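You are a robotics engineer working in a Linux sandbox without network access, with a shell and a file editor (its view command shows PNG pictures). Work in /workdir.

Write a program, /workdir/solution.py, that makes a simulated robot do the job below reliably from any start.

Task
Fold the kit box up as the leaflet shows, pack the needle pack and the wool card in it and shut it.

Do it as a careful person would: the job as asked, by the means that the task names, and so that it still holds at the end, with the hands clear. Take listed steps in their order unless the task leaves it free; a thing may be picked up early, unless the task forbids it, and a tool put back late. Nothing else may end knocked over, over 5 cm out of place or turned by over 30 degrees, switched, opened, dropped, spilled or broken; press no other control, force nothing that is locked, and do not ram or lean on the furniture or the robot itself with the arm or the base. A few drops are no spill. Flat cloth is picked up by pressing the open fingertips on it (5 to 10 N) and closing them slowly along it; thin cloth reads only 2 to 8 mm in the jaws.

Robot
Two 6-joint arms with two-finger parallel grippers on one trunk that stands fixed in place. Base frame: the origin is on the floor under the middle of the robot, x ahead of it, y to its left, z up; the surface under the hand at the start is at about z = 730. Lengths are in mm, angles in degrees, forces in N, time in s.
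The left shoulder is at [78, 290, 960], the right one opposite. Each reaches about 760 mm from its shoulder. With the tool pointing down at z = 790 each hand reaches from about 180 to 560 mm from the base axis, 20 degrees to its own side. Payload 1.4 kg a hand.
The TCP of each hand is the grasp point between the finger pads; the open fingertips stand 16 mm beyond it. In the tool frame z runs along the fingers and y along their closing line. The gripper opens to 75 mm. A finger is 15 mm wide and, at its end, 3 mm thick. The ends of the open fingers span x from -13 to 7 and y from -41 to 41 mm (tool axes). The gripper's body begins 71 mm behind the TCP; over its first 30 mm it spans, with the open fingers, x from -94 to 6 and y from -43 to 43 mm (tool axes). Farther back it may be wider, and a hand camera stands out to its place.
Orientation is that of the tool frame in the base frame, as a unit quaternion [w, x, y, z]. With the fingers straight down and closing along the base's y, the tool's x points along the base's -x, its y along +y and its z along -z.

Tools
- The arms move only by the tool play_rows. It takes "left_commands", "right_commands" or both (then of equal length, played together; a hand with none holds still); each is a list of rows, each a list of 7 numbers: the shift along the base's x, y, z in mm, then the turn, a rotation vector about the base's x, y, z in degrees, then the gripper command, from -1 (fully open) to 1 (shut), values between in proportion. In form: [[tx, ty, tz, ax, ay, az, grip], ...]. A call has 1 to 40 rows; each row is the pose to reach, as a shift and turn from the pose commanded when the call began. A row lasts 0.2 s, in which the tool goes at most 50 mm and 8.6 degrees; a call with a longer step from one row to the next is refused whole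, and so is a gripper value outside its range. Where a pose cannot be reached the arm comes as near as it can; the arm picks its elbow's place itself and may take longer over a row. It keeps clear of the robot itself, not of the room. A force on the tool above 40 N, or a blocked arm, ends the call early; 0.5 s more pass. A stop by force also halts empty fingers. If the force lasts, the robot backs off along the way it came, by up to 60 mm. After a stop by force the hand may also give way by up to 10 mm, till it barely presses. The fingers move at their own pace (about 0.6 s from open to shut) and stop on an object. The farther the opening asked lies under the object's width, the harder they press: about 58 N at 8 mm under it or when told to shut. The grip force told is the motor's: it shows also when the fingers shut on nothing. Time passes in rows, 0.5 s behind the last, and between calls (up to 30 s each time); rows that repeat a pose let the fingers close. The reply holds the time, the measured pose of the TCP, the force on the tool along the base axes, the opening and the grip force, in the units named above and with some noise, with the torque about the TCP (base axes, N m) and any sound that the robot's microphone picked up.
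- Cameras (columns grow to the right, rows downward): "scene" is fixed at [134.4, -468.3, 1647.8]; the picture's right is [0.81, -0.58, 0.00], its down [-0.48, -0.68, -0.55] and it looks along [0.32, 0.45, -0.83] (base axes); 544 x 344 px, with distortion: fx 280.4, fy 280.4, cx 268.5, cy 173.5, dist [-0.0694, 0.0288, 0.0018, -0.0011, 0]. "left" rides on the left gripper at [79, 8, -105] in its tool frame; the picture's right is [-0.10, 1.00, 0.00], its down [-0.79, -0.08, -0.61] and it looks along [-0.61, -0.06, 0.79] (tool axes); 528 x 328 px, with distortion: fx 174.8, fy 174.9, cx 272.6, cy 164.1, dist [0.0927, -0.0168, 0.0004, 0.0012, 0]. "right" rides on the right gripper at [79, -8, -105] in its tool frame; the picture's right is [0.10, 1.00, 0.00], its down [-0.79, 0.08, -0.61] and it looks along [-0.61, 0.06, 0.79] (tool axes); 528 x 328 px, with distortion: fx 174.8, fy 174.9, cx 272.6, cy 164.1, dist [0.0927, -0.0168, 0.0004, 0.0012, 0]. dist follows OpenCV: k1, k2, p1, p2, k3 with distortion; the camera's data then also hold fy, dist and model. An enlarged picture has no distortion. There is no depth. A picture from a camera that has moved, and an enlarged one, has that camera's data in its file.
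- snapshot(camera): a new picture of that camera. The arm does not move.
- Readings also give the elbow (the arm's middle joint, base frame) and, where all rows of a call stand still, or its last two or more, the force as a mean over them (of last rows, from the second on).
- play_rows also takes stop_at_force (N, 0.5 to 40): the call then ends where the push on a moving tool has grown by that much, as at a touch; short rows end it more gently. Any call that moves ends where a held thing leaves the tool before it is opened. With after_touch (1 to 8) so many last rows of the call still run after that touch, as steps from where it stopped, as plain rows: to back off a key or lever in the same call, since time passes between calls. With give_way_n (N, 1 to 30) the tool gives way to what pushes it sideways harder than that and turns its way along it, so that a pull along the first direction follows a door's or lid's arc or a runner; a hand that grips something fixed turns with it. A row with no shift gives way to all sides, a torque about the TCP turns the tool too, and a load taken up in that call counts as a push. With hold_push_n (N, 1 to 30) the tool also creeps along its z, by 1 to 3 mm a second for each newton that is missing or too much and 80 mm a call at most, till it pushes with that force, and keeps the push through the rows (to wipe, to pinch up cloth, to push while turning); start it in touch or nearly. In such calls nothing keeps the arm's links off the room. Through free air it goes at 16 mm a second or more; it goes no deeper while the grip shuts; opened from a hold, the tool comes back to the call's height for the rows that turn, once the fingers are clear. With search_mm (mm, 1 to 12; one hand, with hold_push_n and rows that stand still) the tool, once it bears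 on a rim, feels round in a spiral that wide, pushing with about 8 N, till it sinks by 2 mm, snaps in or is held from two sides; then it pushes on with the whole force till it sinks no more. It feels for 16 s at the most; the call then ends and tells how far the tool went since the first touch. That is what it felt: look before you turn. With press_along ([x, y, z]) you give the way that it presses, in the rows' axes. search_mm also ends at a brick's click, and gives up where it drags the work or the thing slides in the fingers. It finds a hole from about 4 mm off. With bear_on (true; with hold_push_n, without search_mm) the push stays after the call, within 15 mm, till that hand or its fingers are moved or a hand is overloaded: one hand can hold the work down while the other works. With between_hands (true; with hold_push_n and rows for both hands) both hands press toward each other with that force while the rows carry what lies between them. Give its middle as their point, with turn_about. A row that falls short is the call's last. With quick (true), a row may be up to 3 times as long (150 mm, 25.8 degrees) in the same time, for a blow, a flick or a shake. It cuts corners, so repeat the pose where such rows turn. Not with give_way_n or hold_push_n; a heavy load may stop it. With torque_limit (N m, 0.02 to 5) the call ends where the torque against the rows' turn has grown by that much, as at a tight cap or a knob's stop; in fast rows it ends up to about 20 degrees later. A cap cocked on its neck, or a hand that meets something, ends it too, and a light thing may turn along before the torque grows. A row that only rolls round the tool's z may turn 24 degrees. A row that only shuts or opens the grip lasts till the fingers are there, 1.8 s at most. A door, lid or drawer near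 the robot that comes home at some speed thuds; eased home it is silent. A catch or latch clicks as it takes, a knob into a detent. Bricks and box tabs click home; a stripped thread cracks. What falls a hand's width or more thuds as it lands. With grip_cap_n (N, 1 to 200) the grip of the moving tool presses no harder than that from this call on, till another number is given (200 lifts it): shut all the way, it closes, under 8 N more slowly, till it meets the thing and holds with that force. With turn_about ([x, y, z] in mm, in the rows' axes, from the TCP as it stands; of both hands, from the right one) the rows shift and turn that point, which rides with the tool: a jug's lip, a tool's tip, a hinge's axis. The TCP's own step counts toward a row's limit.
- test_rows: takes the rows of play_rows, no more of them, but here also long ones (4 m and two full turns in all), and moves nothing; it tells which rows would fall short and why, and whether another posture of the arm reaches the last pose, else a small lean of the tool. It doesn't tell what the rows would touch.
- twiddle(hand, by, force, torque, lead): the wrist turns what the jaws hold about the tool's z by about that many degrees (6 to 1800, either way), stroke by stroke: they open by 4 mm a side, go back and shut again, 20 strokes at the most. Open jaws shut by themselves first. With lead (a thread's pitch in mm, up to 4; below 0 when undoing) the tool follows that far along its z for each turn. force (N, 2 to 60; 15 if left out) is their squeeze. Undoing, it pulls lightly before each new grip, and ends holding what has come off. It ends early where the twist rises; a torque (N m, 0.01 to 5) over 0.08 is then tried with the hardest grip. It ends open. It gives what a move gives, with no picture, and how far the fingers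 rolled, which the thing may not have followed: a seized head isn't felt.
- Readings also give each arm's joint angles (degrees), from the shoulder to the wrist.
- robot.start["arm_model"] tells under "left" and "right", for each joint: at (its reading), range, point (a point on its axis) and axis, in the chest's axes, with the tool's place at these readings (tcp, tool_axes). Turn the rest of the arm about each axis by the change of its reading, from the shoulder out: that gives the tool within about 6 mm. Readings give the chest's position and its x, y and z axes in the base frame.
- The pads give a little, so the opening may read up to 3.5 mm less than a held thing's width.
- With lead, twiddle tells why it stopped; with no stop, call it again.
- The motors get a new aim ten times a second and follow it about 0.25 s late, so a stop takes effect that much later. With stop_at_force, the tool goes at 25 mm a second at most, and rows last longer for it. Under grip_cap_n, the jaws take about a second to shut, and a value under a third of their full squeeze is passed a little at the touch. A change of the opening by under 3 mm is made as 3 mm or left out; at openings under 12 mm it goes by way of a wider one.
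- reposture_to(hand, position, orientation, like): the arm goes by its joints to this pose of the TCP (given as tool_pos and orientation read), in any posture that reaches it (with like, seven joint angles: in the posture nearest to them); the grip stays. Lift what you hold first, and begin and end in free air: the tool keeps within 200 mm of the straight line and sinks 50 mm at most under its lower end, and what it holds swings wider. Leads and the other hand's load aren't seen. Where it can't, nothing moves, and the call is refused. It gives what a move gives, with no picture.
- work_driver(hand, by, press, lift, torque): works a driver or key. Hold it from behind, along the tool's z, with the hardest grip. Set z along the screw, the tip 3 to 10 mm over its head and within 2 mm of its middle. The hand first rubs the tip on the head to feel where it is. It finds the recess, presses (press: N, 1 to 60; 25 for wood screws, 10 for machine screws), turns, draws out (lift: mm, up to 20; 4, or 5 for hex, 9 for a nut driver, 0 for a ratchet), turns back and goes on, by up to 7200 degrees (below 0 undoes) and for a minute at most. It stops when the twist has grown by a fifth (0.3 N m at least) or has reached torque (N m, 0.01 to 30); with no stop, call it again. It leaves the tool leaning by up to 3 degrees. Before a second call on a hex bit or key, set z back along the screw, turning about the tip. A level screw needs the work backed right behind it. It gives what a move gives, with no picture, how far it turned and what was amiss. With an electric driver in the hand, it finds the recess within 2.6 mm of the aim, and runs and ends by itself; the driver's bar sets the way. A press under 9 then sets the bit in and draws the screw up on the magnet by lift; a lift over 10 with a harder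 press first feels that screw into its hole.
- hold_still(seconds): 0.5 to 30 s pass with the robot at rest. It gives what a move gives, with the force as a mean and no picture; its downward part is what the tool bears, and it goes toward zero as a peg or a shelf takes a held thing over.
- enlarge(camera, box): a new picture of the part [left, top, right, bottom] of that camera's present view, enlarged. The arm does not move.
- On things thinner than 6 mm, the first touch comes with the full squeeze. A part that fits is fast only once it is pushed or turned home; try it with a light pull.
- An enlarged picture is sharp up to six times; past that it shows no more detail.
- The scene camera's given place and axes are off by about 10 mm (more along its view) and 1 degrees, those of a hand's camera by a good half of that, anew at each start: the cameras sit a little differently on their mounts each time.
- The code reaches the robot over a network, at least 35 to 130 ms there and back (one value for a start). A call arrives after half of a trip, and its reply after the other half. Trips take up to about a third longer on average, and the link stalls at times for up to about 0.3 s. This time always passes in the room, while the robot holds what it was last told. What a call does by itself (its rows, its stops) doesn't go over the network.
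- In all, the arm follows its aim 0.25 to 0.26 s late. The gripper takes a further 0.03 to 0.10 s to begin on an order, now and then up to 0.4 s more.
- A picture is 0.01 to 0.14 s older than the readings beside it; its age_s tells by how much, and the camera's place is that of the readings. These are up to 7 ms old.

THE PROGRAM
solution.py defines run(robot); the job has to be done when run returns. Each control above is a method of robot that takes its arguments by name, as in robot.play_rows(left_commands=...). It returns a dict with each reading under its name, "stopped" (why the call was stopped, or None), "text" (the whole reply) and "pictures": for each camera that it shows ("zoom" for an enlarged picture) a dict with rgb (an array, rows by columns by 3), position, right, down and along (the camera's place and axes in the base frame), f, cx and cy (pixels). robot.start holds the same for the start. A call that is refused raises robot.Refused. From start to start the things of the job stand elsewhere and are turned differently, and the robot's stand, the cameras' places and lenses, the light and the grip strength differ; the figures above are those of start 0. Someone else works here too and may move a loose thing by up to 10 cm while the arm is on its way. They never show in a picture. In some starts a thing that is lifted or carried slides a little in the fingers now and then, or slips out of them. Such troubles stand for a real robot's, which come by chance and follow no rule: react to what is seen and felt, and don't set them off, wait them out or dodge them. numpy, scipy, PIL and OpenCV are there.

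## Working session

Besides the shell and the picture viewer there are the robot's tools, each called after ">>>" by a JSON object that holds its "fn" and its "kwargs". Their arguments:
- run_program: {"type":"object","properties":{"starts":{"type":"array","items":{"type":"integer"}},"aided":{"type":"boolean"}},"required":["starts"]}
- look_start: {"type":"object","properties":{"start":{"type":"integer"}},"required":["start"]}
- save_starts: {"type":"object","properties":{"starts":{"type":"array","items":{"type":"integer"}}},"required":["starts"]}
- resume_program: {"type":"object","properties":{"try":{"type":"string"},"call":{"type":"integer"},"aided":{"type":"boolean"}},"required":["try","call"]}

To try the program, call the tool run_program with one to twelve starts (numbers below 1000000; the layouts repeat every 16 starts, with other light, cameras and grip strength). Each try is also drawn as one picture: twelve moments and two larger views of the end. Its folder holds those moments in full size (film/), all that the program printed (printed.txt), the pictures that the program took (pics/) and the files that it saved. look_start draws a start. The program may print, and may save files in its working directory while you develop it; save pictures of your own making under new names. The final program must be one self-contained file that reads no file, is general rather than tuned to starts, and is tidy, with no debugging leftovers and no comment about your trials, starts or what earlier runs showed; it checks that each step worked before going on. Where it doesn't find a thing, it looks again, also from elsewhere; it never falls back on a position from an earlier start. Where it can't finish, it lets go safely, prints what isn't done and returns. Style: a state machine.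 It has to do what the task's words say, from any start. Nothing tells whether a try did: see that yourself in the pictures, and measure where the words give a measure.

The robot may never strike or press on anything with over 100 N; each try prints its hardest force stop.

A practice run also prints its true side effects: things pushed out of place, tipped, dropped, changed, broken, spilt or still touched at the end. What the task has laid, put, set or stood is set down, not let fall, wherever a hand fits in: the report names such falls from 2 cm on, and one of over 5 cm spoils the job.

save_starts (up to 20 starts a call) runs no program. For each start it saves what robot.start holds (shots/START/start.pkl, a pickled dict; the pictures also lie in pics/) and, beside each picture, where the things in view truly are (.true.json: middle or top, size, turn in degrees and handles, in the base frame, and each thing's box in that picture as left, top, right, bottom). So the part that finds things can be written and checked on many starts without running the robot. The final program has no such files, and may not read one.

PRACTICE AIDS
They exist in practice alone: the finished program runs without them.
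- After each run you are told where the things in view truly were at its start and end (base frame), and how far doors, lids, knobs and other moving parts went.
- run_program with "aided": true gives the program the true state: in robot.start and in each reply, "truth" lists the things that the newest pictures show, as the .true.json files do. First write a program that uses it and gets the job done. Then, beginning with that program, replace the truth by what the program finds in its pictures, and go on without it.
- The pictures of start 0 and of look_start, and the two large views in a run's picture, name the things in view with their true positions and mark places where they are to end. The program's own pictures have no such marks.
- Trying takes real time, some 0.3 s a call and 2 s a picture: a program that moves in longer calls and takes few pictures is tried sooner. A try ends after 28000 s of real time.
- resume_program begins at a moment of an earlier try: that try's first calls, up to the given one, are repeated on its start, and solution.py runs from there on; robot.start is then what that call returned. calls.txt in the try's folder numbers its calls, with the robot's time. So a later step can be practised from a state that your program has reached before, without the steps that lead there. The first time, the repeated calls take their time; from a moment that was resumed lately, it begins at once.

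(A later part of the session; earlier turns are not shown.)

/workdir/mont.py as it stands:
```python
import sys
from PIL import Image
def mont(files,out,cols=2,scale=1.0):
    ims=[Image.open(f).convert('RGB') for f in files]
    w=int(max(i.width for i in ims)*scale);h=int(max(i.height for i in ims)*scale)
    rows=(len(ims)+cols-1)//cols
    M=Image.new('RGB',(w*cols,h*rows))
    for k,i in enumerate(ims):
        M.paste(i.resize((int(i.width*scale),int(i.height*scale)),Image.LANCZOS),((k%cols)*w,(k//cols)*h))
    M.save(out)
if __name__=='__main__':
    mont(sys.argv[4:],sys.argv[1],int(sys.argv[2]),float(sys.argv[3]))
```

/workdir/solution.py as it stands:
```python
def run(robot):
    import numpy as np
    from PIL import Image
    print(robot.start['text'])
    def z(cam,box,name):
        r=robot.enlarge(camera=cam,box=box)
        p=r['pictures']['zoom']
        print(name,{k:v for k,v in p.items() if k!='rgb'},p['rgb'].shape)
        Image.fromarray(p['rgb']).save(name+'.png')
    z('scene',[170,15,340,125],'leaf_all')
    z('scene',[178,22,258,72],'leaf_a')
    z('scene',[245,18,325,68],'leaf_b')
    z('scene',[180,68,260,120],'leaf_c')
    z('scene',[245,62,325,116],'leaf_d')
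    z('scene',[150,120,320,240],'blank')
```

View /workdir/v/a.png

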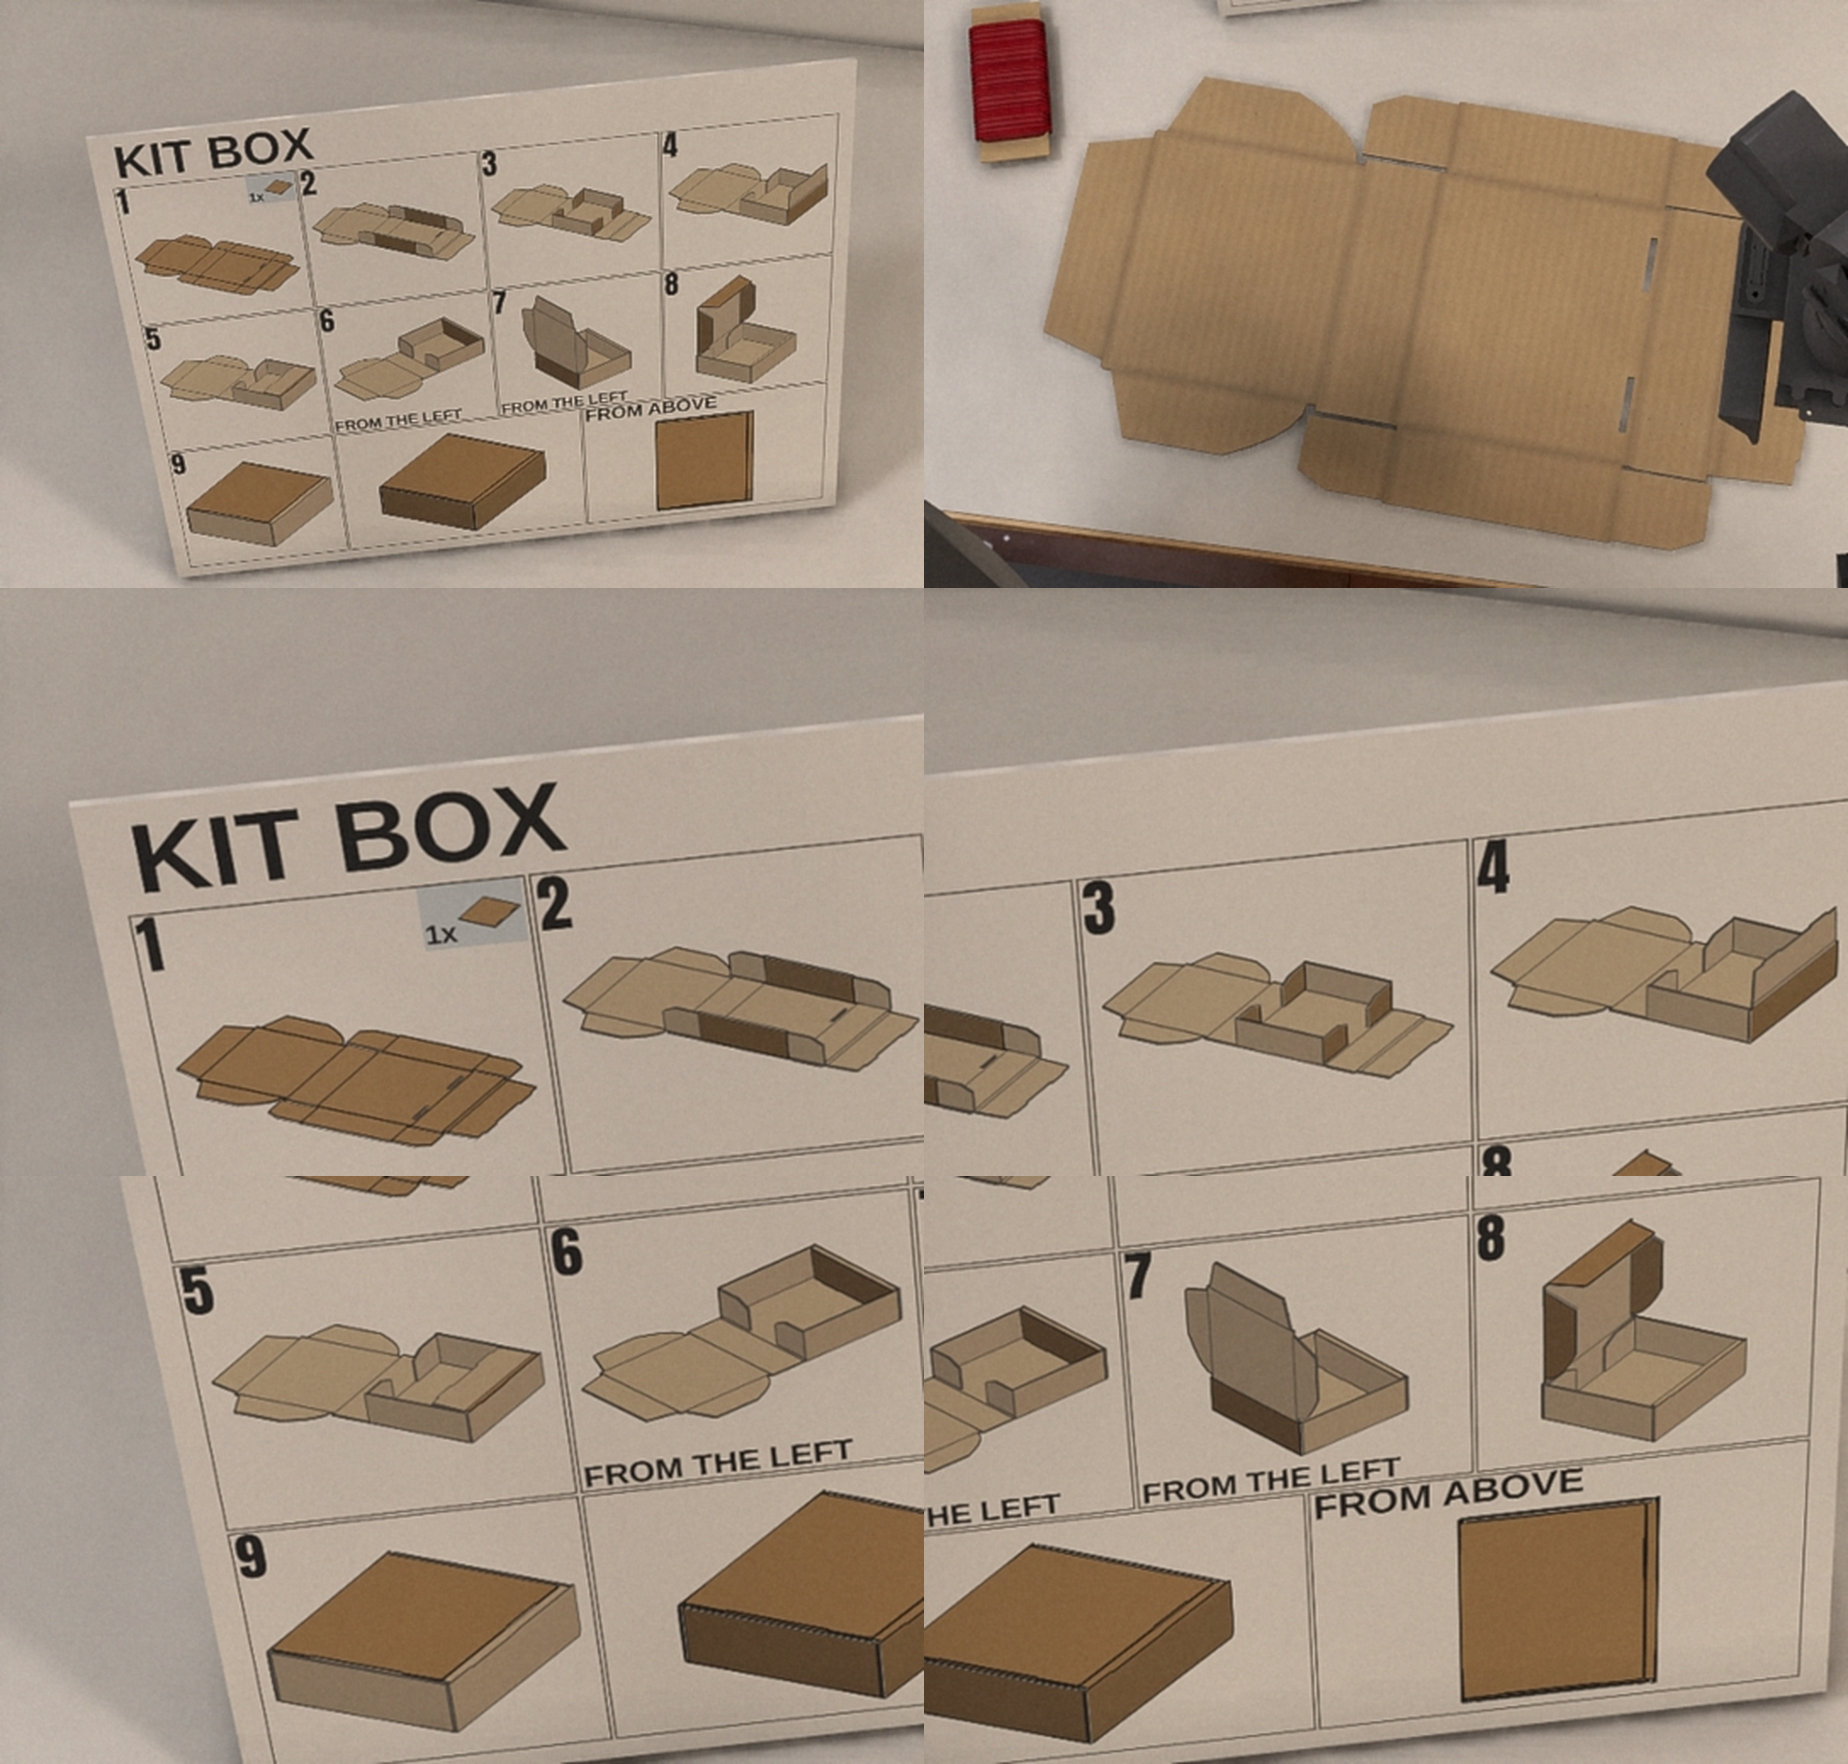

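```bash
cd /workdir; cat > geo.py <<'E'
import json,numpy as np,collections
A=collections.defaultdict(list)
for i in range(16):
    T={}
    for c in ['scene','left','right']:
        for t in json.load(open(f'shots/{i}/pics/000_{c}.true.json'))['things']: T[t['name']]=t
    b=T['kit box'];c=np.array(b['centre'])
    # yaw from parts
    f=np.array(T['kit box lid flap']['centre'])-c
    yaw=np.arctan2(f[1],f[0])-np.pi/2
    R=np.array([[np.cos(yaw),-np.sin(yaw),0],[np.sin(yaw),np.cos(yaw),0],[0,0,1]])
    print(i,c,round(np.degrees(yaw),1),sorted(n for n in T if not n.startswith('kit box')))
    for n,t in T.items():
        if n.startswith('kit box'):
            for k in ['centre','pivot','top']:
                if k in t: A[n,k].append((np.array(t[k])-c)@R)
            if 'axis' in t: A[n,'axis'].append(np.array(t['axis'])@R)
            if 'handles' in t: A[n,'handle'].append((np.array(t['handles'][0])-c)@R)
for k in sorted(A): print(k,np.round(np.mean(A[k],0),1),np.round(np.std(A[k],0),1),len(A[k]))
E
python3 geo.py
```

```text
0 [518.  38. 731.] 3.0 ['needle pack', 'thread reel', 'wool card', 'yellow t-shirt']
1 [404.   8. 731.] 31.8 ['needle pack', 'wool card']
2 [ 402. -105.  731.] 17.4 ['needle pack', 'thread reel', 'wool card', 'yellow t-shirt']
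3 [504. -41. 731.] -218.7 ['needle pack', 'wool card']
4 [415.  18. 731.] 20.5 ['needle pack', 'thread reel', 'wool card']
5 [406. 194. 731.] -185.9 ['needle pack', 'thread reel', 'wool card', 'yellow t-shirt']
6 [375. 128. 731.] -2.7 ['needle pack', 'wool card']
7 [437. -26. 731.] -3.3 ['needle pack', 'wool card']
8 [512.  70. 731.] -173.5 ['needle pack', 'thread reel', 'wool card', 'yellow t-shirt']
9 [368.  71. 731.] 35.2 ['needle pack', 'wool card']
10 [463. -15. 731.] -11.5 ['needle pack', 'wool card']
11 [416. -19. 731.] 19.4 ['needle pack', 'wool card']
12 [426.  23. 731.] 11.1 ['needle pack', 'thread reel', 'wool card', 'yellow t-shirt']
13 [437. -40. 731.] -6.7 ['needle pack', 'wool card']
14 [452. -86. 731.] -26.7 ['needle pack', 'wool card']
15 [443.  50. 731.] -22.8 ['needle pack', 'wool card']
('kit box', 'centre') [0. 0. 0.] [0. 0. 0.] 16
('kit box back wall', 'axis') [ 1. -0.  0.] [0. 0. 0.] 12
('kit box back wall', 'centre') [ -0.  102.1   0. ] [0.2 0.4 0. ] 12
('kit box back wall', 'pivot') [-0.2 76.5  0. ] [0.5 0.3 0. ] 12
('kit box front wall', 'axis') [-1.  0.  0.] [0. 0. 0.] 14
('kit box front wall', 'centre') [  -0.  -102.5    0. ] [0.4 0.4 0. ] 14
('kit box front wall', 'pivot') [ -0.  -76.6   0. ] [0.2 0.4 0. ] 14
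('kit box inner wall', 'axis') [-1.  0.  0.] [0. 0. 0.] 11
('kit box inner wall', 'centre') [ 1.000e-01 -1.597e+02  0.000e+00] [0.6 0.4 0. ] 11
('kit box inner wall', 'handle') [ 1.000e-01 -1.767e+02  0.000e+00] [0.7 0.4 0. ] 11
('kit box inner wall', 'pivot') [   0.3 -134.4    0. ] [0.4 0.4 0. ] 11
('kit box inside', 'top') [0.1 1.5 2. ] [0.4 0.5 0. ] 16
('kit box left back ear', 'axis') [ 1. -0.  0.] [0. 0. 0.] 11
('kit box left back ear', 'centre') [-112.1  101.6    0. ] [0.4 0.3 0. ] 11
('kit box left back ear', 'handle') [-101.7  123.6    0. ] [0.3 0.4 0. ] 11
('kit box left back ear', 'pivot') [-112.8   73.3    0. ] [0.3 0.4 0. ] 11
('kit box left front ear', 'axis') [-1.  0.  0.] [0. 0. 0.] 12
('kit box left front ear', 'centre') [-112.  -102.7    0. ] [0.4 0.4 0. ] 12
('kit box left front ear', 'handle') [-101.7 -125.3    0. ] [0.5 0.4 0. ] 12
('kit box left front ear', 'pivot') [-112.6  -73.2    0. ] [0.4 0.5 0. ] 12
('kit box left lid wing', 'axis') [0. 1. 0.] [0. 0. 0.] 14
('kit box left lid wing', 'centre') [-101.5  202.3    0. ] [0.4 0.4 0. ] 14
('kit box left lid wing', 'handle') [-117.   214.5    0. ] [0.3 0.4 0. ] 14
('kit box left lid wing', 'pivot') [-82.1 199.2   0. ] [0.4 0.4 0. ] 14
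('kit box left side', 'axis') [0. 1. 0.] [0. 0. 0.] 12
('kit box left side', 'centre') [-112.2   -0.2    0. ] [0.3 0.4 0. ] 12
('kit box left side', 'pivot') [-86.6  -0.1   0. ] [0.3 0.4 0. ] 12
('kit box lid', 'axis') [ 1. -0.  0.] [0. 0. 0.] 13
('kit box lid', 'centre') [1.000e-01 1.991e+02 0.000e+00] [0.3 0.4 0. ] 13
('kit box lid', 'pivot') [  0.  127.5   0. ] [0.4 0.5 0. ] 13
('kit box lid flap', 'axis') [ 1. -0.  0.] [0. 0. 0.] 16
('kit box lid flap', 'centre') [  0.  291.6   0. ] [0.  0.3 0. ] 16
('kit box lid flap', 'handle') [ -0.  305.6   0. ] [0.4 0.4 0. ] 16
('kit box lid flap', 'pivot') [-1.000e-01  2.705e+02  0.000e+00] [0.3 0.4 0. ] 16
('kit box right back ear', 'axis') [ 1. -0.  0.] [0. 0. 0.] 8
('kit box right back ear', 'centre') [112.  101.4   0. ] [0.3 0.4 0. ] 8
('kit box right back ear', 'handle') [107.6 123.7   0. ] [0.3 0.4 0. ] 8
('kit box right back ear', 'pivot') [112.7  73.1   0. ] [0.4 0.4 0. ] 8
('kit box right front ear', 'axis') [-1.  0.  0.] [0. 0. 0.] 8
('kit box right front ear', 'centre') [ 112.1 -102.4    0. ] [0.7 0.5 0. ] 8
('kit box right front ear', 'handle') [ 107.9 -125.1    0. ] [0.5 0.5 0. ] 8
('kit box right front ear', 'pivot') [112.8 -73.1   0. ] [0.5 0.5 0. ] 8
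('kit box right lid wing', 'axis') [ 0. -1.  0.] [0. 0. 0.] 10
('kit box right lid wing', 'centre') [101.5 202.3   0. ] [0.4 0.4 0. ] 10
('kit box right lid wing', 'handle') [117.  214.1   0. ] [0.2 0.5 0. ] 10
('kit box right lid wing', 'pivot') [ 81.9 199.2   0. ] [0.3 0.4 0. ] 10
('kit box right side', 'axis') [-0. -1.  0.] [0. 0. 0.] 10
('kit box right side', 'centre') [ 1.121e+02 -1.000e-01  0.000e+00] [0.4 0.4 0. ] 10
('kit box right side', 'pivot') [86.4  0.1  0. ] [0.3 0.3 0. ] 10
('kit box wall top', 'axis') [-1.  0.  0.] [0. 0. 0.] 12
('kit box wall top', 'centre') [   0.  -131.1    0. ] [0.4 0.3 0. ] 12
('kit box wall top', 'pivot') [  -0.  -127.5    0. ] [0.6 0.4 0. ] 12
```

View /workdir/runs/002_start6/film.png

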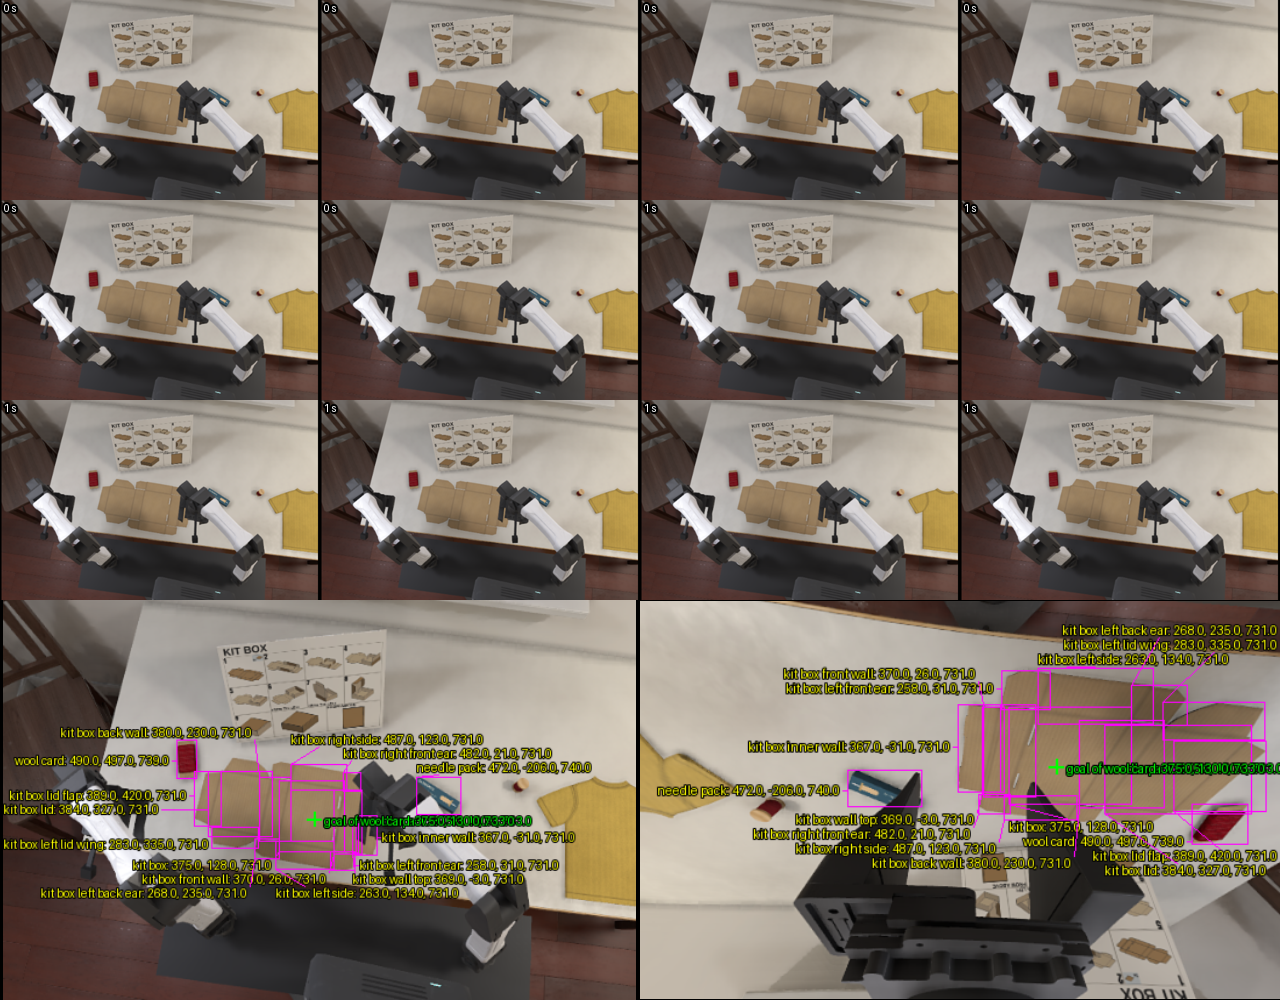

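```bash
cd /workdir; python3 -m pip list 2>/dev/null | head -40; which gcc g++ cc clang; free -g; cat runs/002_start6/calls.txt
```

```text
               total        used        free      shared  buff/cache   available
Mem:               3           0           3           0           0           3
Swap:              0           0           0
1 0.1 s enlarge
2 0.2 s enlarge
3 0.4 s enlarge
4 0.6 s enlarge
5 0.8 s enlarge
6 1.0 s enlargewhich: no gcc in (/usr/local/sbin:/usr/local/bin:/usr/sbin:/usr/bin:/sbin:/bin)
which: no g++ in (/usr/local/sbin:/usr/local/bin:/usr/sbin:/usr/bin:/sbin:/bin)
which: no cc in (/usr/local/sbin:/usr/local/bin:/usr/sbin:/usr/bin:/sbin:/bin)
which: no clang in (/usr/local/sbin:/usr/local/bin:/usr/sbin:/usr/bin:/sbin:/bin)
```

```bash
cd /workdir; python3 -c "
import numpy,scipy,cv2,PIL
print(numpy.__version__,scipy.__version__,cv2.__version__,PIL.__version__)
for m in ['matplotlib','numba','mujoco','torch','sklearn','skimage']:
    try: __import__(m);print(m,'yes')
    except Exception as e: print(m,'no')
import pickle
for i in range(16):
    d=pickle.load(open(f'shots/{i}/start.pkl','rb'))
    s=d['scene']
    print(i,d['left_tool_pos'],d['right_tool_pos'],d['chest position'],'scene',s['position'],round(s['f']),s['rgb'].shape,'hand',d['left']['f'],d['left']['rgb'].shape,d['left']['dist'][:2],d['left']['model'],s['model'])
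"
```

```text
2.3.5 1.16.1 4.12.0 12.3.0
matplotlib no
numba no
mujoco yes
torch no
sklearn no
skimage noTraceback (most recent call last):
  File "<string>", line 10, in <module>
    s=d['scene']
      ~^^^^^^^^^
KeyError: 'scene'
```

```bash
cd /workdir; python3 -c "
import mujoco; print(mujoco.__version__)
import pickle
for i in range(16):
    d=pickle.load(open(f'shots/{i}/start.pkl','rb'))
    P=d['pictures'];s=P['scene']
    print(i,d['left_tool_pos'],d['right_tool_pos'],d['chest position'],'scene',s['position'],round(s['f']),s['rgb'].shape,'hand',P['left']['f'],P['left']['rgb'].shape,P['left'].get('dist'),P['left'].get('model'),s.get('model'))
import numpy as np
for i in range(16):
    d=pickle.load(open(f'shots/{i}/start.pkl','rb'))
    from scipy.spatial.transform import Rotation as Ro
    o=[]
    for h in ['left','right']:
        q=d[h+'_orientation'];R=Ro.from_quat([*q[1:],q[0]]).as_matrix()
        p=d['pictures'][h]
        o+=[np.round(R.T@(p['position']-d[h+'_tool_pos']),0),np.round(R.T@p['along'],2)]
    print(i,*o)
"
```

```text
3.10.0
0 [300.6, 143.5, 1009.4] [352.8, -496.5, 942.0] [0.1, -0.2, 960.1] scene [ 134.4 -468.3 1647.8] 280 (344, 544, 3) hand 174.8 (328, 528, 3) [ 0.0927 -0.0168  0.0004  0.0012  0.    ] radial radial
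1 [312.1, 115.5, 942.9] [267.2, -456.6, 974.3] [0.1, -0.0, 960.0] scene [ -41.7  897.3 1592.6] 434 (344, 544, 3) hand 174.8 (328, 528, 3) [ 0.0927 -0.0168  0.0004  0.0012  0.    ] radial radial
2 [285.5, 424.1, 966.0] [285.3, -568.4, 944.1] [0.0, -0.1, 960.0] scene [  -8.2  353.9 1643.5] 388 (344, 544, 3) hand 174.8 (328, 528, 3) [ 0.0927 -0.0168  0.0004  0.0012  0.    ] radial radial
3 [309.1, 122.6, 972.8] [252.0, -481.4, 987.9] [-0.1, -0.0, 959.9] scene [ -178.1 -1577.7  2311.3] 434 (344, 544, 3) hand 174.8 (328, 528, 3) [ 0.0927 -0.0168  0.0004  0.0012  0.    ] radial radial
4 [302.7, 139.6, 1017.7] [279.7, -439.8, 971.3] [-0.1, -0.1, 959.8] scene [ 227.8  741.5 1454.9] 373 (344, 544, 3) hand 174.8 (328, 528, 3) [ 0.0927 -0.0168  0.0004  0.0012  0.    ] radial radial
5 [230.8, 605.6, 944.6] [393.0, -415.9, 938.3] [-0.1, 0.0, 960.1] scene [ 164.3 -424.1 1696.6] 381 (344, 544, 3) hand 174.8 (328, 528, 3) [ 0.0927 -0.0168  0.0004  0.0012  0.    ] radial radial
6 [203.7, 522.7, 1001.9] [269.9, -44.7, 987.3] [-0.0, -0.1, 959.9] scene [  45.5   89.2 2097.9] 434 (344, 544, 3) hand 174.8 (328, 528, 3) [ 0.0927 -0.0168  0.0004  0.0012  0.    ] radial radial
7 [307.6, 131.6, 1006.3] [306.1, -131.7, 982.3] [-0.0, -0.1, 959.9] scene [   95.8 -1016.9  1540.6] 434 (344, 544, 3) hand 174.8 (328, 528, 3) [ 0.0927 -0.0168  0.0004  0.0012  0.    ] radial radial
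8 [249.5, 479.9, 976.2] [344.6, -500.6, 945.4] [0.1, -0.1, 960.1] scene [  34.1  490.  1634.3] 434 (344, 544, 3) hand 174.8 (328, 528, 3) [ 0.0927 -0.0168  0.0004  0.0012  0.    ] radial radial
9 [316.1, 237.5, 942.7] [266.8, -66.9, 991.9] [0.1, 0.0, 959.9] scene [ 136.4  962.1 1108.4] 427 (344, 544, 3) hand 174.8 (328, 528, 3) [ 0.0927 -0.0168  0.0004  0.0012  0.    ] radial radial
10 [358.0, 164.7, 943.5] [265.2, -457.4, 1005.4] [0.1, -0.0, 960.0] scene [ 387.8 -846.1 1352.9] 414 (344, 544, 3) hand 174.8 (328, 528, 3) [ 0.0927 -0.0168  0.0004  0.0012  0.    ] radial radial
11 [259.3, 91.5, 1006.4] [364.6, -150.4, 943.3] [0.1, 0.1, 960.0] scene [ 213.3  763.2 1332.1] 340 (344, 544, 3) hand 174.8 (328, 528, 3) [ 0.0927 -0.0168  0.0004  0.0012  0.    ] radial radial
12 [251.0, 482.8, 982.8] [345.8, -504.1, 943.6] [0.0, 0.2, 960.0] scene [ 399.8 -687.3 1605.3] 364 (344, 544, 3) hand 174.8 (328, 528, 3) [ 0.0927 -0.0168  0.0004  0.0012  0.    ] radial radial
13 [337.7, 520.2, 944.4] [347.3, -187.6, 943.2] [0.2, 0.1, 959.9] scene [  -5.8  804.6 1254.1] 434 (344, 544, 3) hand 174.8 (328, 528, 3) [ 0.0927 -0.0168  0.0004  0.0012  0.    ] radial radial
14 [319.9, 101.6, 943.6] [301.8, -142.0, 966.1] [0.0, 0.1, 960.0] scene [ 161.8  984.7 1566.1] 434 (344, 544, 3) hand 174.8 (328, 528, 3) [ 0.0927 -0.0168  0.0004  0.0012  0.    ] radial radial
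15 [385.9, 198.4, 943.9] [262.8, -68.8, 987.5] [0.1, 0.1, 960.1] scene [  65.6  705.5 1358.2] 422 (344, 544, 3) hand 174.8 (328, 528, 3) [ 0.0927 -0.0168  0.0004  0.0012  0.    ] radial radial
0 [  78.    6. -105.] [-0.61 -0.06  0.79] [  78.   -8. -106.] [-0.61  0.06  0.79]
1 [  79.   10. -105.] [-0.61 -0.06  0.79] [  80.   -8. -106.] [-0.61  0.06  0.79]
2 [  78.   10. -106.] [-0.61 -0.06  0.79] [  80.   -7. -106.] [-0.61  0.06  0.79]
3 [  77.    8. -105.] [-0.61 -0.06  0.79] [  79.   -7. -105.] [-0.61  0.06  0.79]
4 [  82.    8. -105.] [-0.61 -0.06  0.79] [  80.   -9. -106.] [-0.61  0.06  0.79]
5 [  80.    6. -105.] [-0.61 -0.06  0.79] [  78.   -8. -106.] [-0.61  0.06  0.79]
6 [  81.    6. -105.] [-0.61 -0.06  0.79] [  79.   -9. -106.] [-0.61  0.06  0.79]
7 [  81.    9. -105.] [-0.61 -0.06  0.79] [  80.   -8. -106.] [-0.61  0.06  0.79]
8 [  79.    5. -105.] [-0.61 -0.06  0.79] [  78.   -8. -106.] [-0.61  0.06  0.79]
9 [  78.    6. -105.] [-0.61 -0.06  0.79] [  78.   -7. -106.] [-0.61  0.06  0.79]
10 [  81.    9. -105.] [-0.61 -0.06  0.79] [  80.   -9. -106.] [-0.61  0.06  0.79]
11 [  80.    9. -105.] [-0.61 -0.06  0.79] [  80.   -8. -106.] [-0.61  0.06  0.79]
12 [  78.   10. -105.] [-0.61 -0.06  0.79] [  80.   -7. -106.] [-0.61  0.06  0.79]
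13 [  80.    9. -105.] [-0.61 -0.06  0.79] [  80.   -8. -106.] [-0.61  0.06  0.79]
14 [  81.    9. -105.] [-0.61 -0.06  0.79] [  80.   -9. -106.] [-0.61  0.06  0.79]
15 [  76.    8. -104.] [-0.61 -0.06  0.79] [  79.   -6. -106.] [-0.61  0.06  0.79]
```

```bash
mkdir -p /workdir/dev; cd /workdir; cat > dev/lib0.py <<'E'
import numpy as np, cv2, json, pickle, time
from scipy.spatial.transform import Rotation as Ro
from PIL import Image
np.set_printoptions(precision=1,suppress=True,linewidth=200)
def rot(axis,deg):
    a=np.asarray(axis,float);return Ro.from_rotvec(a/np.linalg.norm(a)*np.radians(deg)).as_matrix()
def quatR(q): return Ro.from_quat([q[1],q[2],q[3],q[0]]).as_matrix()
def rvec(R): return np.degrees(Ro.from_matrix(R).as_rotvec())
def vecR(v): return Ro.from_rotvec(np.radians(v)).as_matrix()
X,Y,Z=np.eye(3)
DOWN=np.diag([-1.,1,-1])
def frame(z,y):
    z=np.asarray(z,float);z=z/np.linalg.norm(z);y=np.asarray(y,float);y=y-z*(y@z);y/=np.linalg.norm(y)
    return np.column_stack([np.cross(y,z),y,z])
class Bot:
    def __init__(s,robot):
        s.r=robot;s.last=robot.start;s.log=[]
        s.cmd={h:[np.array(robot.start[h+'_tool_pos'],float),quatR(robot.start[h+'_orientation'])] for h in('left','right')}
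        s.grip={h:1-2*robot.start[h+'_width']/75 for h in s.cmd}
        s.grip={h:float(np.clip(g,-1,1)) for h,g in s.grip.items()}
        s.n=0
    def pose(s,h): return np.array(s.last[h+'_tool_pos'],float),quatR(s.last[h+'_orientation'])
    def path(s,h,way,step=30,ang=7):
        p,R=s.cmd[h];g=s.grip[h];out=[]
        for w in way:
            p2=p if w[0] is None else np.asarray(w[0],float);R2=R if w[1] is None else w[1];g2=g if len(w)<3 or w[2] is None else 1-2*w[2]/75
            rv=rvec(R2@R.T);n=max(1,int(np.ceil(max(np.linalg.norm(p2-p)/step,np.linalg.norm(rv)/ang))))
            for k in range(1,n+1): out.append((p+(p2-p)*k/n,vecR(rv*k/n)@R,g2))
            p,R,g=p2,R2,g2
        return out
    def play(s,paths,**kw):
        n=max(len(v) for v in paths.values())
        paths={h:v+[v[-1]]*(n-len(v)) for h,v in paths.items()}
        for i in range(0,n,40):
            args={}
            for h,v in paths.items():
                p0,R0=s.cmd[h]
                args[h+'_commands']=[[*map(float,p-p0),*map(float,rvec(R@R0.T)),float(g)] for p,R,g in v[i:i+40]]
            s.last=s.r.play_rows(**args,**kw);s.log.append({k:v for k,v in s.last.items() if k!='pictures'})
            for h,v in paths.items():
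                p,R,g=v[min(i+39,n-1)];s.cmd[h]=[p,R];s.grip[h]=g
            if s.last['stopped']:
                print('STOPPED',s.last['stopped'])
                for h in paths: s.cmd[h]=list(s.pose(h))
                break
        return s.last
    def go(s,h,p=None,R=None,w=None,step=30,ang=7,**kw): return s.play({h:s.path(h,[(p,R,w)],step,ang)},**kw)
    def rep(s,h,tag=''):
        p,R=s.pose(h);l=s.last
        print(tag,h,'t',l['time_s'],'p',p,'dp',p-s.cmd[h][0],'dR',rvec(R@s.cmd[h][1].T),'F',l[h+'_force'],'M',l[h+'_moment'],'w',l[h+'_width'],l[h+'_gripper_force'],'q',np.delete(l[h+'_joint angles'],2))
    def keep(s,name,r,key):
        p=r['pictures'][key];Image.fromarray(p['rgb']).save(name+'.png')
        pickle.dump({'pic':p,'r':{k:v for k,v in r.items() if k!='pictures'},'last':{k:v for k,v in s.last.items() if k!='pictures'}},open(name+'.pkl','wb'));return r
    def snap(s,cam,name): return s.keep(name,s.r.snapshot(camera=cam),cam)
    def zoom(s,cam,box,name): return s.keep(name,s.r.enlarge(camera=cam,box=[int(b) for b in box]),'zoom')
    def zoomat(s,P,half,name):
        c=s.r.start['pictures']['scene'] if not hasattr(s,'scene') else s.scene
        u,v=project(c,np.array([P]))[0];d=(np.array(P)-c['position'])@c['along'];h=half*c['f']/d
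        H,W=c['rgb'].shape[:2]
        return s.zoom('scene',[max(0,u-h*1.58),max(0,v-h),min(W,u+h*1.58),min(H,v+h)],name)
def project(c,P):
    Q=(np.asarray(P,float)-c['position'])@np.array([c['right'],c['down'],c['along']]).T
    x,y=Q[:,0]/Q[:,2],Q[:,1]/Q[:,2]
    if c.get('dist') is not None:
        k1,k2,p1,p2,k3=c['dist'];r2=x*x+y*y;f=1+k1*r2+k2*r2*r2+k3*r2**3
        x,y=x*f+2*p1*x*y+p2*(r2+2*x*x),y*f+p1*(r2+2*y*y)+2*p2*x*y
    return np.column_stack([c['f']*x+c['cx'],c.get('fy',c['f'])*y+c['cy']])
E
cat > mk.sh <<'E'
#!/bin/bash
cd /workdir; cat "$@" > solution.py
E
chmod +x mk.sh
cat > dev/e1.py <<'E'
def run(robot):
    b=Bot(robot)
    c=robot.start['pictures']['scene']
    P=np.array([400,230,900.])
    d=P-c['position'];d/=np.linalg.norm(d);print(d)
    az=np.degrees(np.arctan2(d[1],d[0]));print(az)
    k=0
    for yaw,w in [(az+90,75),(az+90,0),(az+45,75),(az,0),(az,75)]:
        r=b.go('left',P,rot(Z,yaw)@DOWN,w);b.rep('left')
        if k==0: print(r['text'],r.keys(),r['pictures'].keys())
        b.go('left');b.rep('left')
        b.zoomat(P+[0,0,50],85,f'g{k}');b.snap('left',f'h{k}');k+=1
    r=b.zoomat(P+[0,0,50],220,'all');print(r['text'],r.keys())
E
./mk.sh dev/lib0.py dev/e1.py
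```

```text
(no output)
```

>>> {"fn": "run_program", "kwargs": {"starts": [9], "aided": true}}

```text
start 9: the program ran to its end; ended at 15 s after 21 calls; force stops 0; side effects: none; picture: runs/003_start9/film.png
truly, at the start (base frame, mm): kit box middle [368.0, 71.0, 731.0], turned 35.0 degrees; needle pack middle [400.0, -234.0, 740.0], turned -7.0 degrees; kit box inside top [367.0, 72.0, 733.0], turned 35.0 degrees; wool card middle [466.0, 472.0, 739.0], turned 154.0 degrees; kit box right lid wing middle [334.0, 295.0, 731.0], turned to 0.0 degrees (shut 90.0, open 0.0); kit box lid middle [253.0, 234.0, 731.0], turned to 0.0 degrees (shut 90.0, open 0.0); kit box back wall middle [309.0, 154.0, 731.0], turned to 0.0 degrees (shut 90.0, open 0.0); kit box right back ear middle [401.0, 218.0, 731.0], turned to 0.0 degrees (shut 90.0, open 0.0); kit box lid flap middle [200.0, 309.0, 731.0], turned to 0.0 degrees (shut 90.0, open 0.0); kit box left lid wing middle [168.0, 178.0, 731.0], turned to 0.0 degrees (shut 90.0, open 0.0); kit box left front ear middle [335.0, -78.0, 731.0], turned to -0.0 degrees (shut 90.0, open 0.0); kit box left side middle [276.0, 6.0, 731.0], turned to -0.0 degrees (shut 90.0, open 0.0); kit box right side middle [459.0, 135.0, 731.0], turned to 0.0 degrees (shut 90.0, open 0.0); kit box left back ear middle [217.0, 89.0, 731.0], turned to 0.0 degrees (shut 90.0, open 0.0); kit box front wall middle [427.0, -13.0, 731.0], turned to -0.0 degrees (shut 90.0, open 0.0); kit box wall top middle [443.0, -36.0, 731.0], turned to 0.0 degrees (shut 90.0, open 0.0)
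truly, at the end (base frame, mm): kit box middle [368.0, 71.0, 731.0], turned 35.0 degrees; needle pack middle [400.0, -234.0, 740.0], turned -7.0 degrees; kit box inside top [367.0, 72.0, 733.0], turned 35.0 degrees; wool card middle [466.0, 472.0, 739.0], turned 154.0 degrees; kit box right back ear middle [401.0, 218.0, 731.0], turned to 0.0 degrees (shut 90.0, open 0.0); kit box right lid wing middle [334.0, 295.0, 731.0], turned to 0.0 degrees (shut 90.0, open 0.0); kit box right side middle [459.0, 135.0, 731.0], turned to 0.0 degrees (shut 90.0, open 0.0); kit box back wall middle [309.0, 154.0, 731.0], turned to 0.0 degrees (shut 90.0, open 0.0); kit box lid middle [253.0, 234.0, 731.0], turned to 0.0 degrees (shut 90.0, open 0.0); kit box left front ear middle [335.0, -78.0, 731.0], turned to -0.0 degrees (shut 90.0, open 0.0); kit box left side middle [276.0, 6.0, 731.0], turned to -0.0 degrees (shut 90.0, open 0.0); kit box lid flap middle [200.0, 309.0, 731.0], turned to 0.0 degrees (shut 90.0, open 0.0); kit box right front ear middle [518.0, 52.0, 731.0], turned to -0.0 degrees (shut 90.0, open 0.0); kit box left back ear middle [217.0, 89.0, 731.0], turned to 0.0 degrees (shut 90.0, open 0.0); box leaflet middle [645.0, 92.0, 863.0], turned -92.0 degrees; kit box left lid wing middle [168.0, 178.0, 731.0], turned to 0.0 degrees (shut 90.0, open 0.0)
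truly, parts that move: kit box right lid wing turns from 90 (shut) to 0 (open) degrees: 0 at the start, 0 to 0 on the way, 0 at the end; kit box lid turns from 90 (shut) to 0 (open) degrees: 0 at the start, 0 to 0 on the way, 0 at the end; kit box back wall turns from 90 (shut) to 0 (open) degrees: 0 at the start, 0 to 0 on the way, 0 at the end; kit box right back ear turns from 90 (shut) to 0 (open) degrees: 0 at the start, 0 to 0 on the way, 0 at the end; kit box lid flap turns from 90 (shut) to 0 (open) degrees: 0 at the start, 0 to 0 on the way, 0 at the end; kit box left lid wing turns from 90 (shut) to 0 (open) degrees: 0 at the start, 0 to 0 on the way, 0 at the end; kit box left front ear turns from 90 (shut) to 0 (open) degrees: -0 at the start, -0 to -0 on the way, -0 at the end; kit box left side turns from 90 (shut) to 0 (open) degrees: -0 at the start, -0 to -0 on the way, -0 at the end

right_tool_pos: [267.0, -67.0, 991.9]
right_orientation: [0.007, -0.002, 1.0, 0.004]
right_force: [0.2, -0.2, 0.1]
right_moment: [0.01, -0.01, -0.04]
right_width: 75.0
right_gripper_force: 0.0
right_joint angles: [43.0, 14.8, 0.0, 85.0, 79.3, 90.2, 42.7]
right_elbow: [124.1, -240.0, 1215.0]
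left joints allow a turn about the tool's z of: [150.0, -90.0]
chest position: [0.1, 0.0, 959.9]
chest axes: [[1.0, 0.0, 0.0], [0.0, 1.0, 0.0], [0.0, 0.0, 1.0]] dict_keys(['stopped', 'text', 'time_s', 'left_tool_pos', 'left_orientation', 'left_force', 'left_moment', 'left_width', 'left_gripper_force', 'left_joint angles', 'left_elbow', 'right_tool_pos', 'right_orientation', 'right_force', 'right_moment', 'right_width', 'right_gripper_force', 'right_joint angles', 'right_elbow', "left joints allow a turn about the tool's z of", 'chest position', 'chest axes', 'truth', 'pictures']) dict_keys([])
 left t 2.2 p [396.4 231.1 901.6] dp [-3.6  1.1  1.6] dR [ 0.1  0.  -0.5] F [-0.8, -0.8, 0.4] M [-0.01, 0.04, 0.0] w 75.0 0.0 q [ 8.2 26.  90.4 63.6 90.1 27.6]
 left t 3.9 p [396.7 231.  901.3] dp [-3.3  1.   1.3] dR [ 0.2  0.  -0.5] F [-1.6, -0.5, -0.1] M [0.01, 0.02, -0.01] w 0.0 29.3 q [ 8.3 26.1 90.3 63.7 90.2 27.6]
 left t 4.7 p [396.8 231.  901.4] dp [-3.2  1.   1.4] dR [ 0.2  0.  -0.5] F [-1.3, -0.4, -0.6] M [-0.03, -0.02, -0.04] w 0.0 29.7 q [ 8.3 26.1 90.2 63.7 90.2 27.6]
 left t 7.2 p [400.  231.9 901.4] dp [0.  1.9 1.4] dR [ 0.1 -0.2  0.8] F [1.3, 0.1, -0.2] M [0.02, 0.03, 0.02] w 74.9 0.0 q [ 12.9  27.6  88.1  64.1  90.1 -11.5]
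 left t 8.0 p [399.9 231.8 901.3] dp [-0.1  1.8  1.3] dR [ 0.1 -0.1  0.8] F [0.0, 0.5, -0.2] M [0.0, 0.03, 0.02] w 74.9 0.0 q [ 12.9  27.6  88.1  64.2  90.1 -11.6]
 left t 10.4 p [400.3 231.5 897.2] dp [ 0.3  1.5 -2.8] dR [0.2 0.5 0.6] F [1.9, -0.1, 0.7] M [0.04, 0.01, 0.01] w 0.0 40.6 q [ 17.2  24.7  93.5  62.4  90.  -52.5]
 left t 11.2 p [400.  231.6 897. ] dp [ 0.   1.6 -3. ] dR [0.1 0.6 0.6] F [1.2, 0.2, 0.5] M [0.0, -0.02, 0.01] w 0.0 40.5 q [ 17.2  24.7  93.5  62.5  90.  -52.5]
 left t 13.5 p [399.8 231.5 897. ] dp [-0.2  1.5 -3. ] dR [0.1 0.6 0.6] F [1.2, 0.1, 0.2] M [0.0, 0.0, 0.0] w 75.0 0.1 q [ 17.2  24.7  93.5  62.5  90.  -52.5]
 left t 14.3 p [399.8 231.5 897. ] dp [-0.2  1.5 -3. ] dR [0.1 0.6 0.6] F [1.4, -0.5, 0.0] M [-0.01, 0.0, 0.01] w 75.0 0.1 q [ 17.2  24.7  93.5  62.5  90.  -52.5]
1.41 times; it has an f, cx and cy of its own dict_keys(['stopped', 'text', '1.41 times; it has an f, cx and cy of its own', 'truth', 'pictures'])
```

```bash
cd /workdir/runs/003_start9; head -c 2500 printed.txt; python3 ../../mont.py ../../v/a.png 3 1.2 g0.png g1.png g2.png g3.png g4.png all.png h0.png h1.png h3.png
```

```text
[ 0.3 -0.9 -0.3]
-70.19807524585016
 left t 1.4 p [394.7 230.6 902.1] dp [-5.3  0.6  2.1] dR [ 0.2  0.4 -0.7] F [-0.4, -0.7, -0.2] M [0.0, 0.04, -0.05] w 75.0 0.0 q [ 8.4 26.  90.4 64.  90.1 27.4]
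time_s: 1.4
left_tool_pos: [394.7, 230.6, 902.1]
left_orientation: [-0.003, -0.166, 0.986, 0.002]
left_force: [-0.4, -0.7, -0.2]
left_moment: [0.0, 0.04, -0.05]
left_width: 75.0
left_gripper_force: 0.0
left_joint angles: [8.4, 26.0, 0.0, 90.4, 64.0, 90.1, 27.4]
left_elbow: [194.1, 280.0, 1197.1]
right_tool_pos: [267.0, -67.0, 991.9]
right_orientation: [0.007, -0.002, 1.0, 0.004]
right_force: [0.2, -0.2, 0.1]
right_moment: [0.01, -0.01, -0.04]
right_width: 75.0
right_gripper_force: 0.0
right_joint angles: [43.0, 14.8, 0.0, 85.0, 79.3, 90.2, 42.7]
right_elbow: [124.1, -240.0, 1215.0]
left joints allow a turn about the tool's z of: [150.0, -90.0]
chest position: [0.1, 0.0, 959.9]
chest axes: [[1.0, 0.0, 0.0], [0.0, 1.0, 0.0], [0.0, 0.0, 1.0]] dict_keys(['stopped', 'text', 'time_s', 'left_tool_pos', 'left_orientation', 'left_force', 'left_moment', 'left_width', 'left_gripper_force', 'left_joint angles', 'left_elbow', 'right_tool_pos', 'right_orientation', 'right_force', 'right_moment', 'right_width', 'right_gripper_force', 'right_joint angles', 'right_elbow', "left joints allow a turn about the tool's z of", 'chest position', 'chest axes', 'truth', 'pictures']) dict_keys([])
 left t 2.2 p [396.4 231.1 901.6] dp [-3.6  1.1  1.6] dR [ 0.1  0.  -0.5] F [-0.8, -0.8, 0.4] M [-0.01, 0.04, 0.0] w 75.0 0.0 q [ 8.2 26.  90.4 63.6 90.1 27.6]
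 left t 3.9 p [396.7 231.  901.3] dp [-3.3  1.   1.3] dR [ 0.2  0.  -0.5] F [-1.6, -0.5, -0.1] M [0.01, 0.02, -0.01] w 0.0 29.3 q [ 8.3 26.1 90.3 63.7 90.2 27.6]
 left t 4.7 p [396.8 231.  901.4] dp [-3.2  1.   1.4] dR [ 0.2  0.  -0.5] F [-1.3, -0.4, -0.6] M [-0.03, -0.02, -0.04] w 0.0 29.7 q [ 8.3 26.1 90.2 63.7 90.2 27.6]
 left t 7.2 p [400.  231.9 901.4] dp [0.  1.9 1.4] dR [ 0.1 -0.2  0.8] F [1.3, 0.1, -0.2] M [0.02, 0.03, 0.02] w 74.9 0.0 q [ 12.9  27.6  88.1  64.1  90.1 -11.5]
 left t 8.0 p [399.9 231.8 901.3] dp [-0.1  1.8  1.3] dR [ 0.1 -0.1  0.8] F [0.0, 0.5, -0.2] M [0.0, 0.03, 0.02] w 74.9 0.0 q [ 12.9  27.6  88.1  64.2  90.1 -11.6]
 left t 10.4 p [400.3 231.5 897.2] dp [ 0.3  1.5 -2.8] dR [0.2 0.5 0.6] F [1.9, -0.1, 0.7] M [0.04, 0.01, 0.01] w 0.0 40.6 q [ 17.2  24.7  93.5  62.4  90.  -52.5]
 left t 11.2 p [400.  231.6 897. ] dp [ 0.   1.6 -3. ] dR [0.1 0.6 0.6] F [1.2, 0.2, 0.5] M [0.0, -0.02, 0.01] w 0.0 40.5 q [ 17.2  24.7  
```

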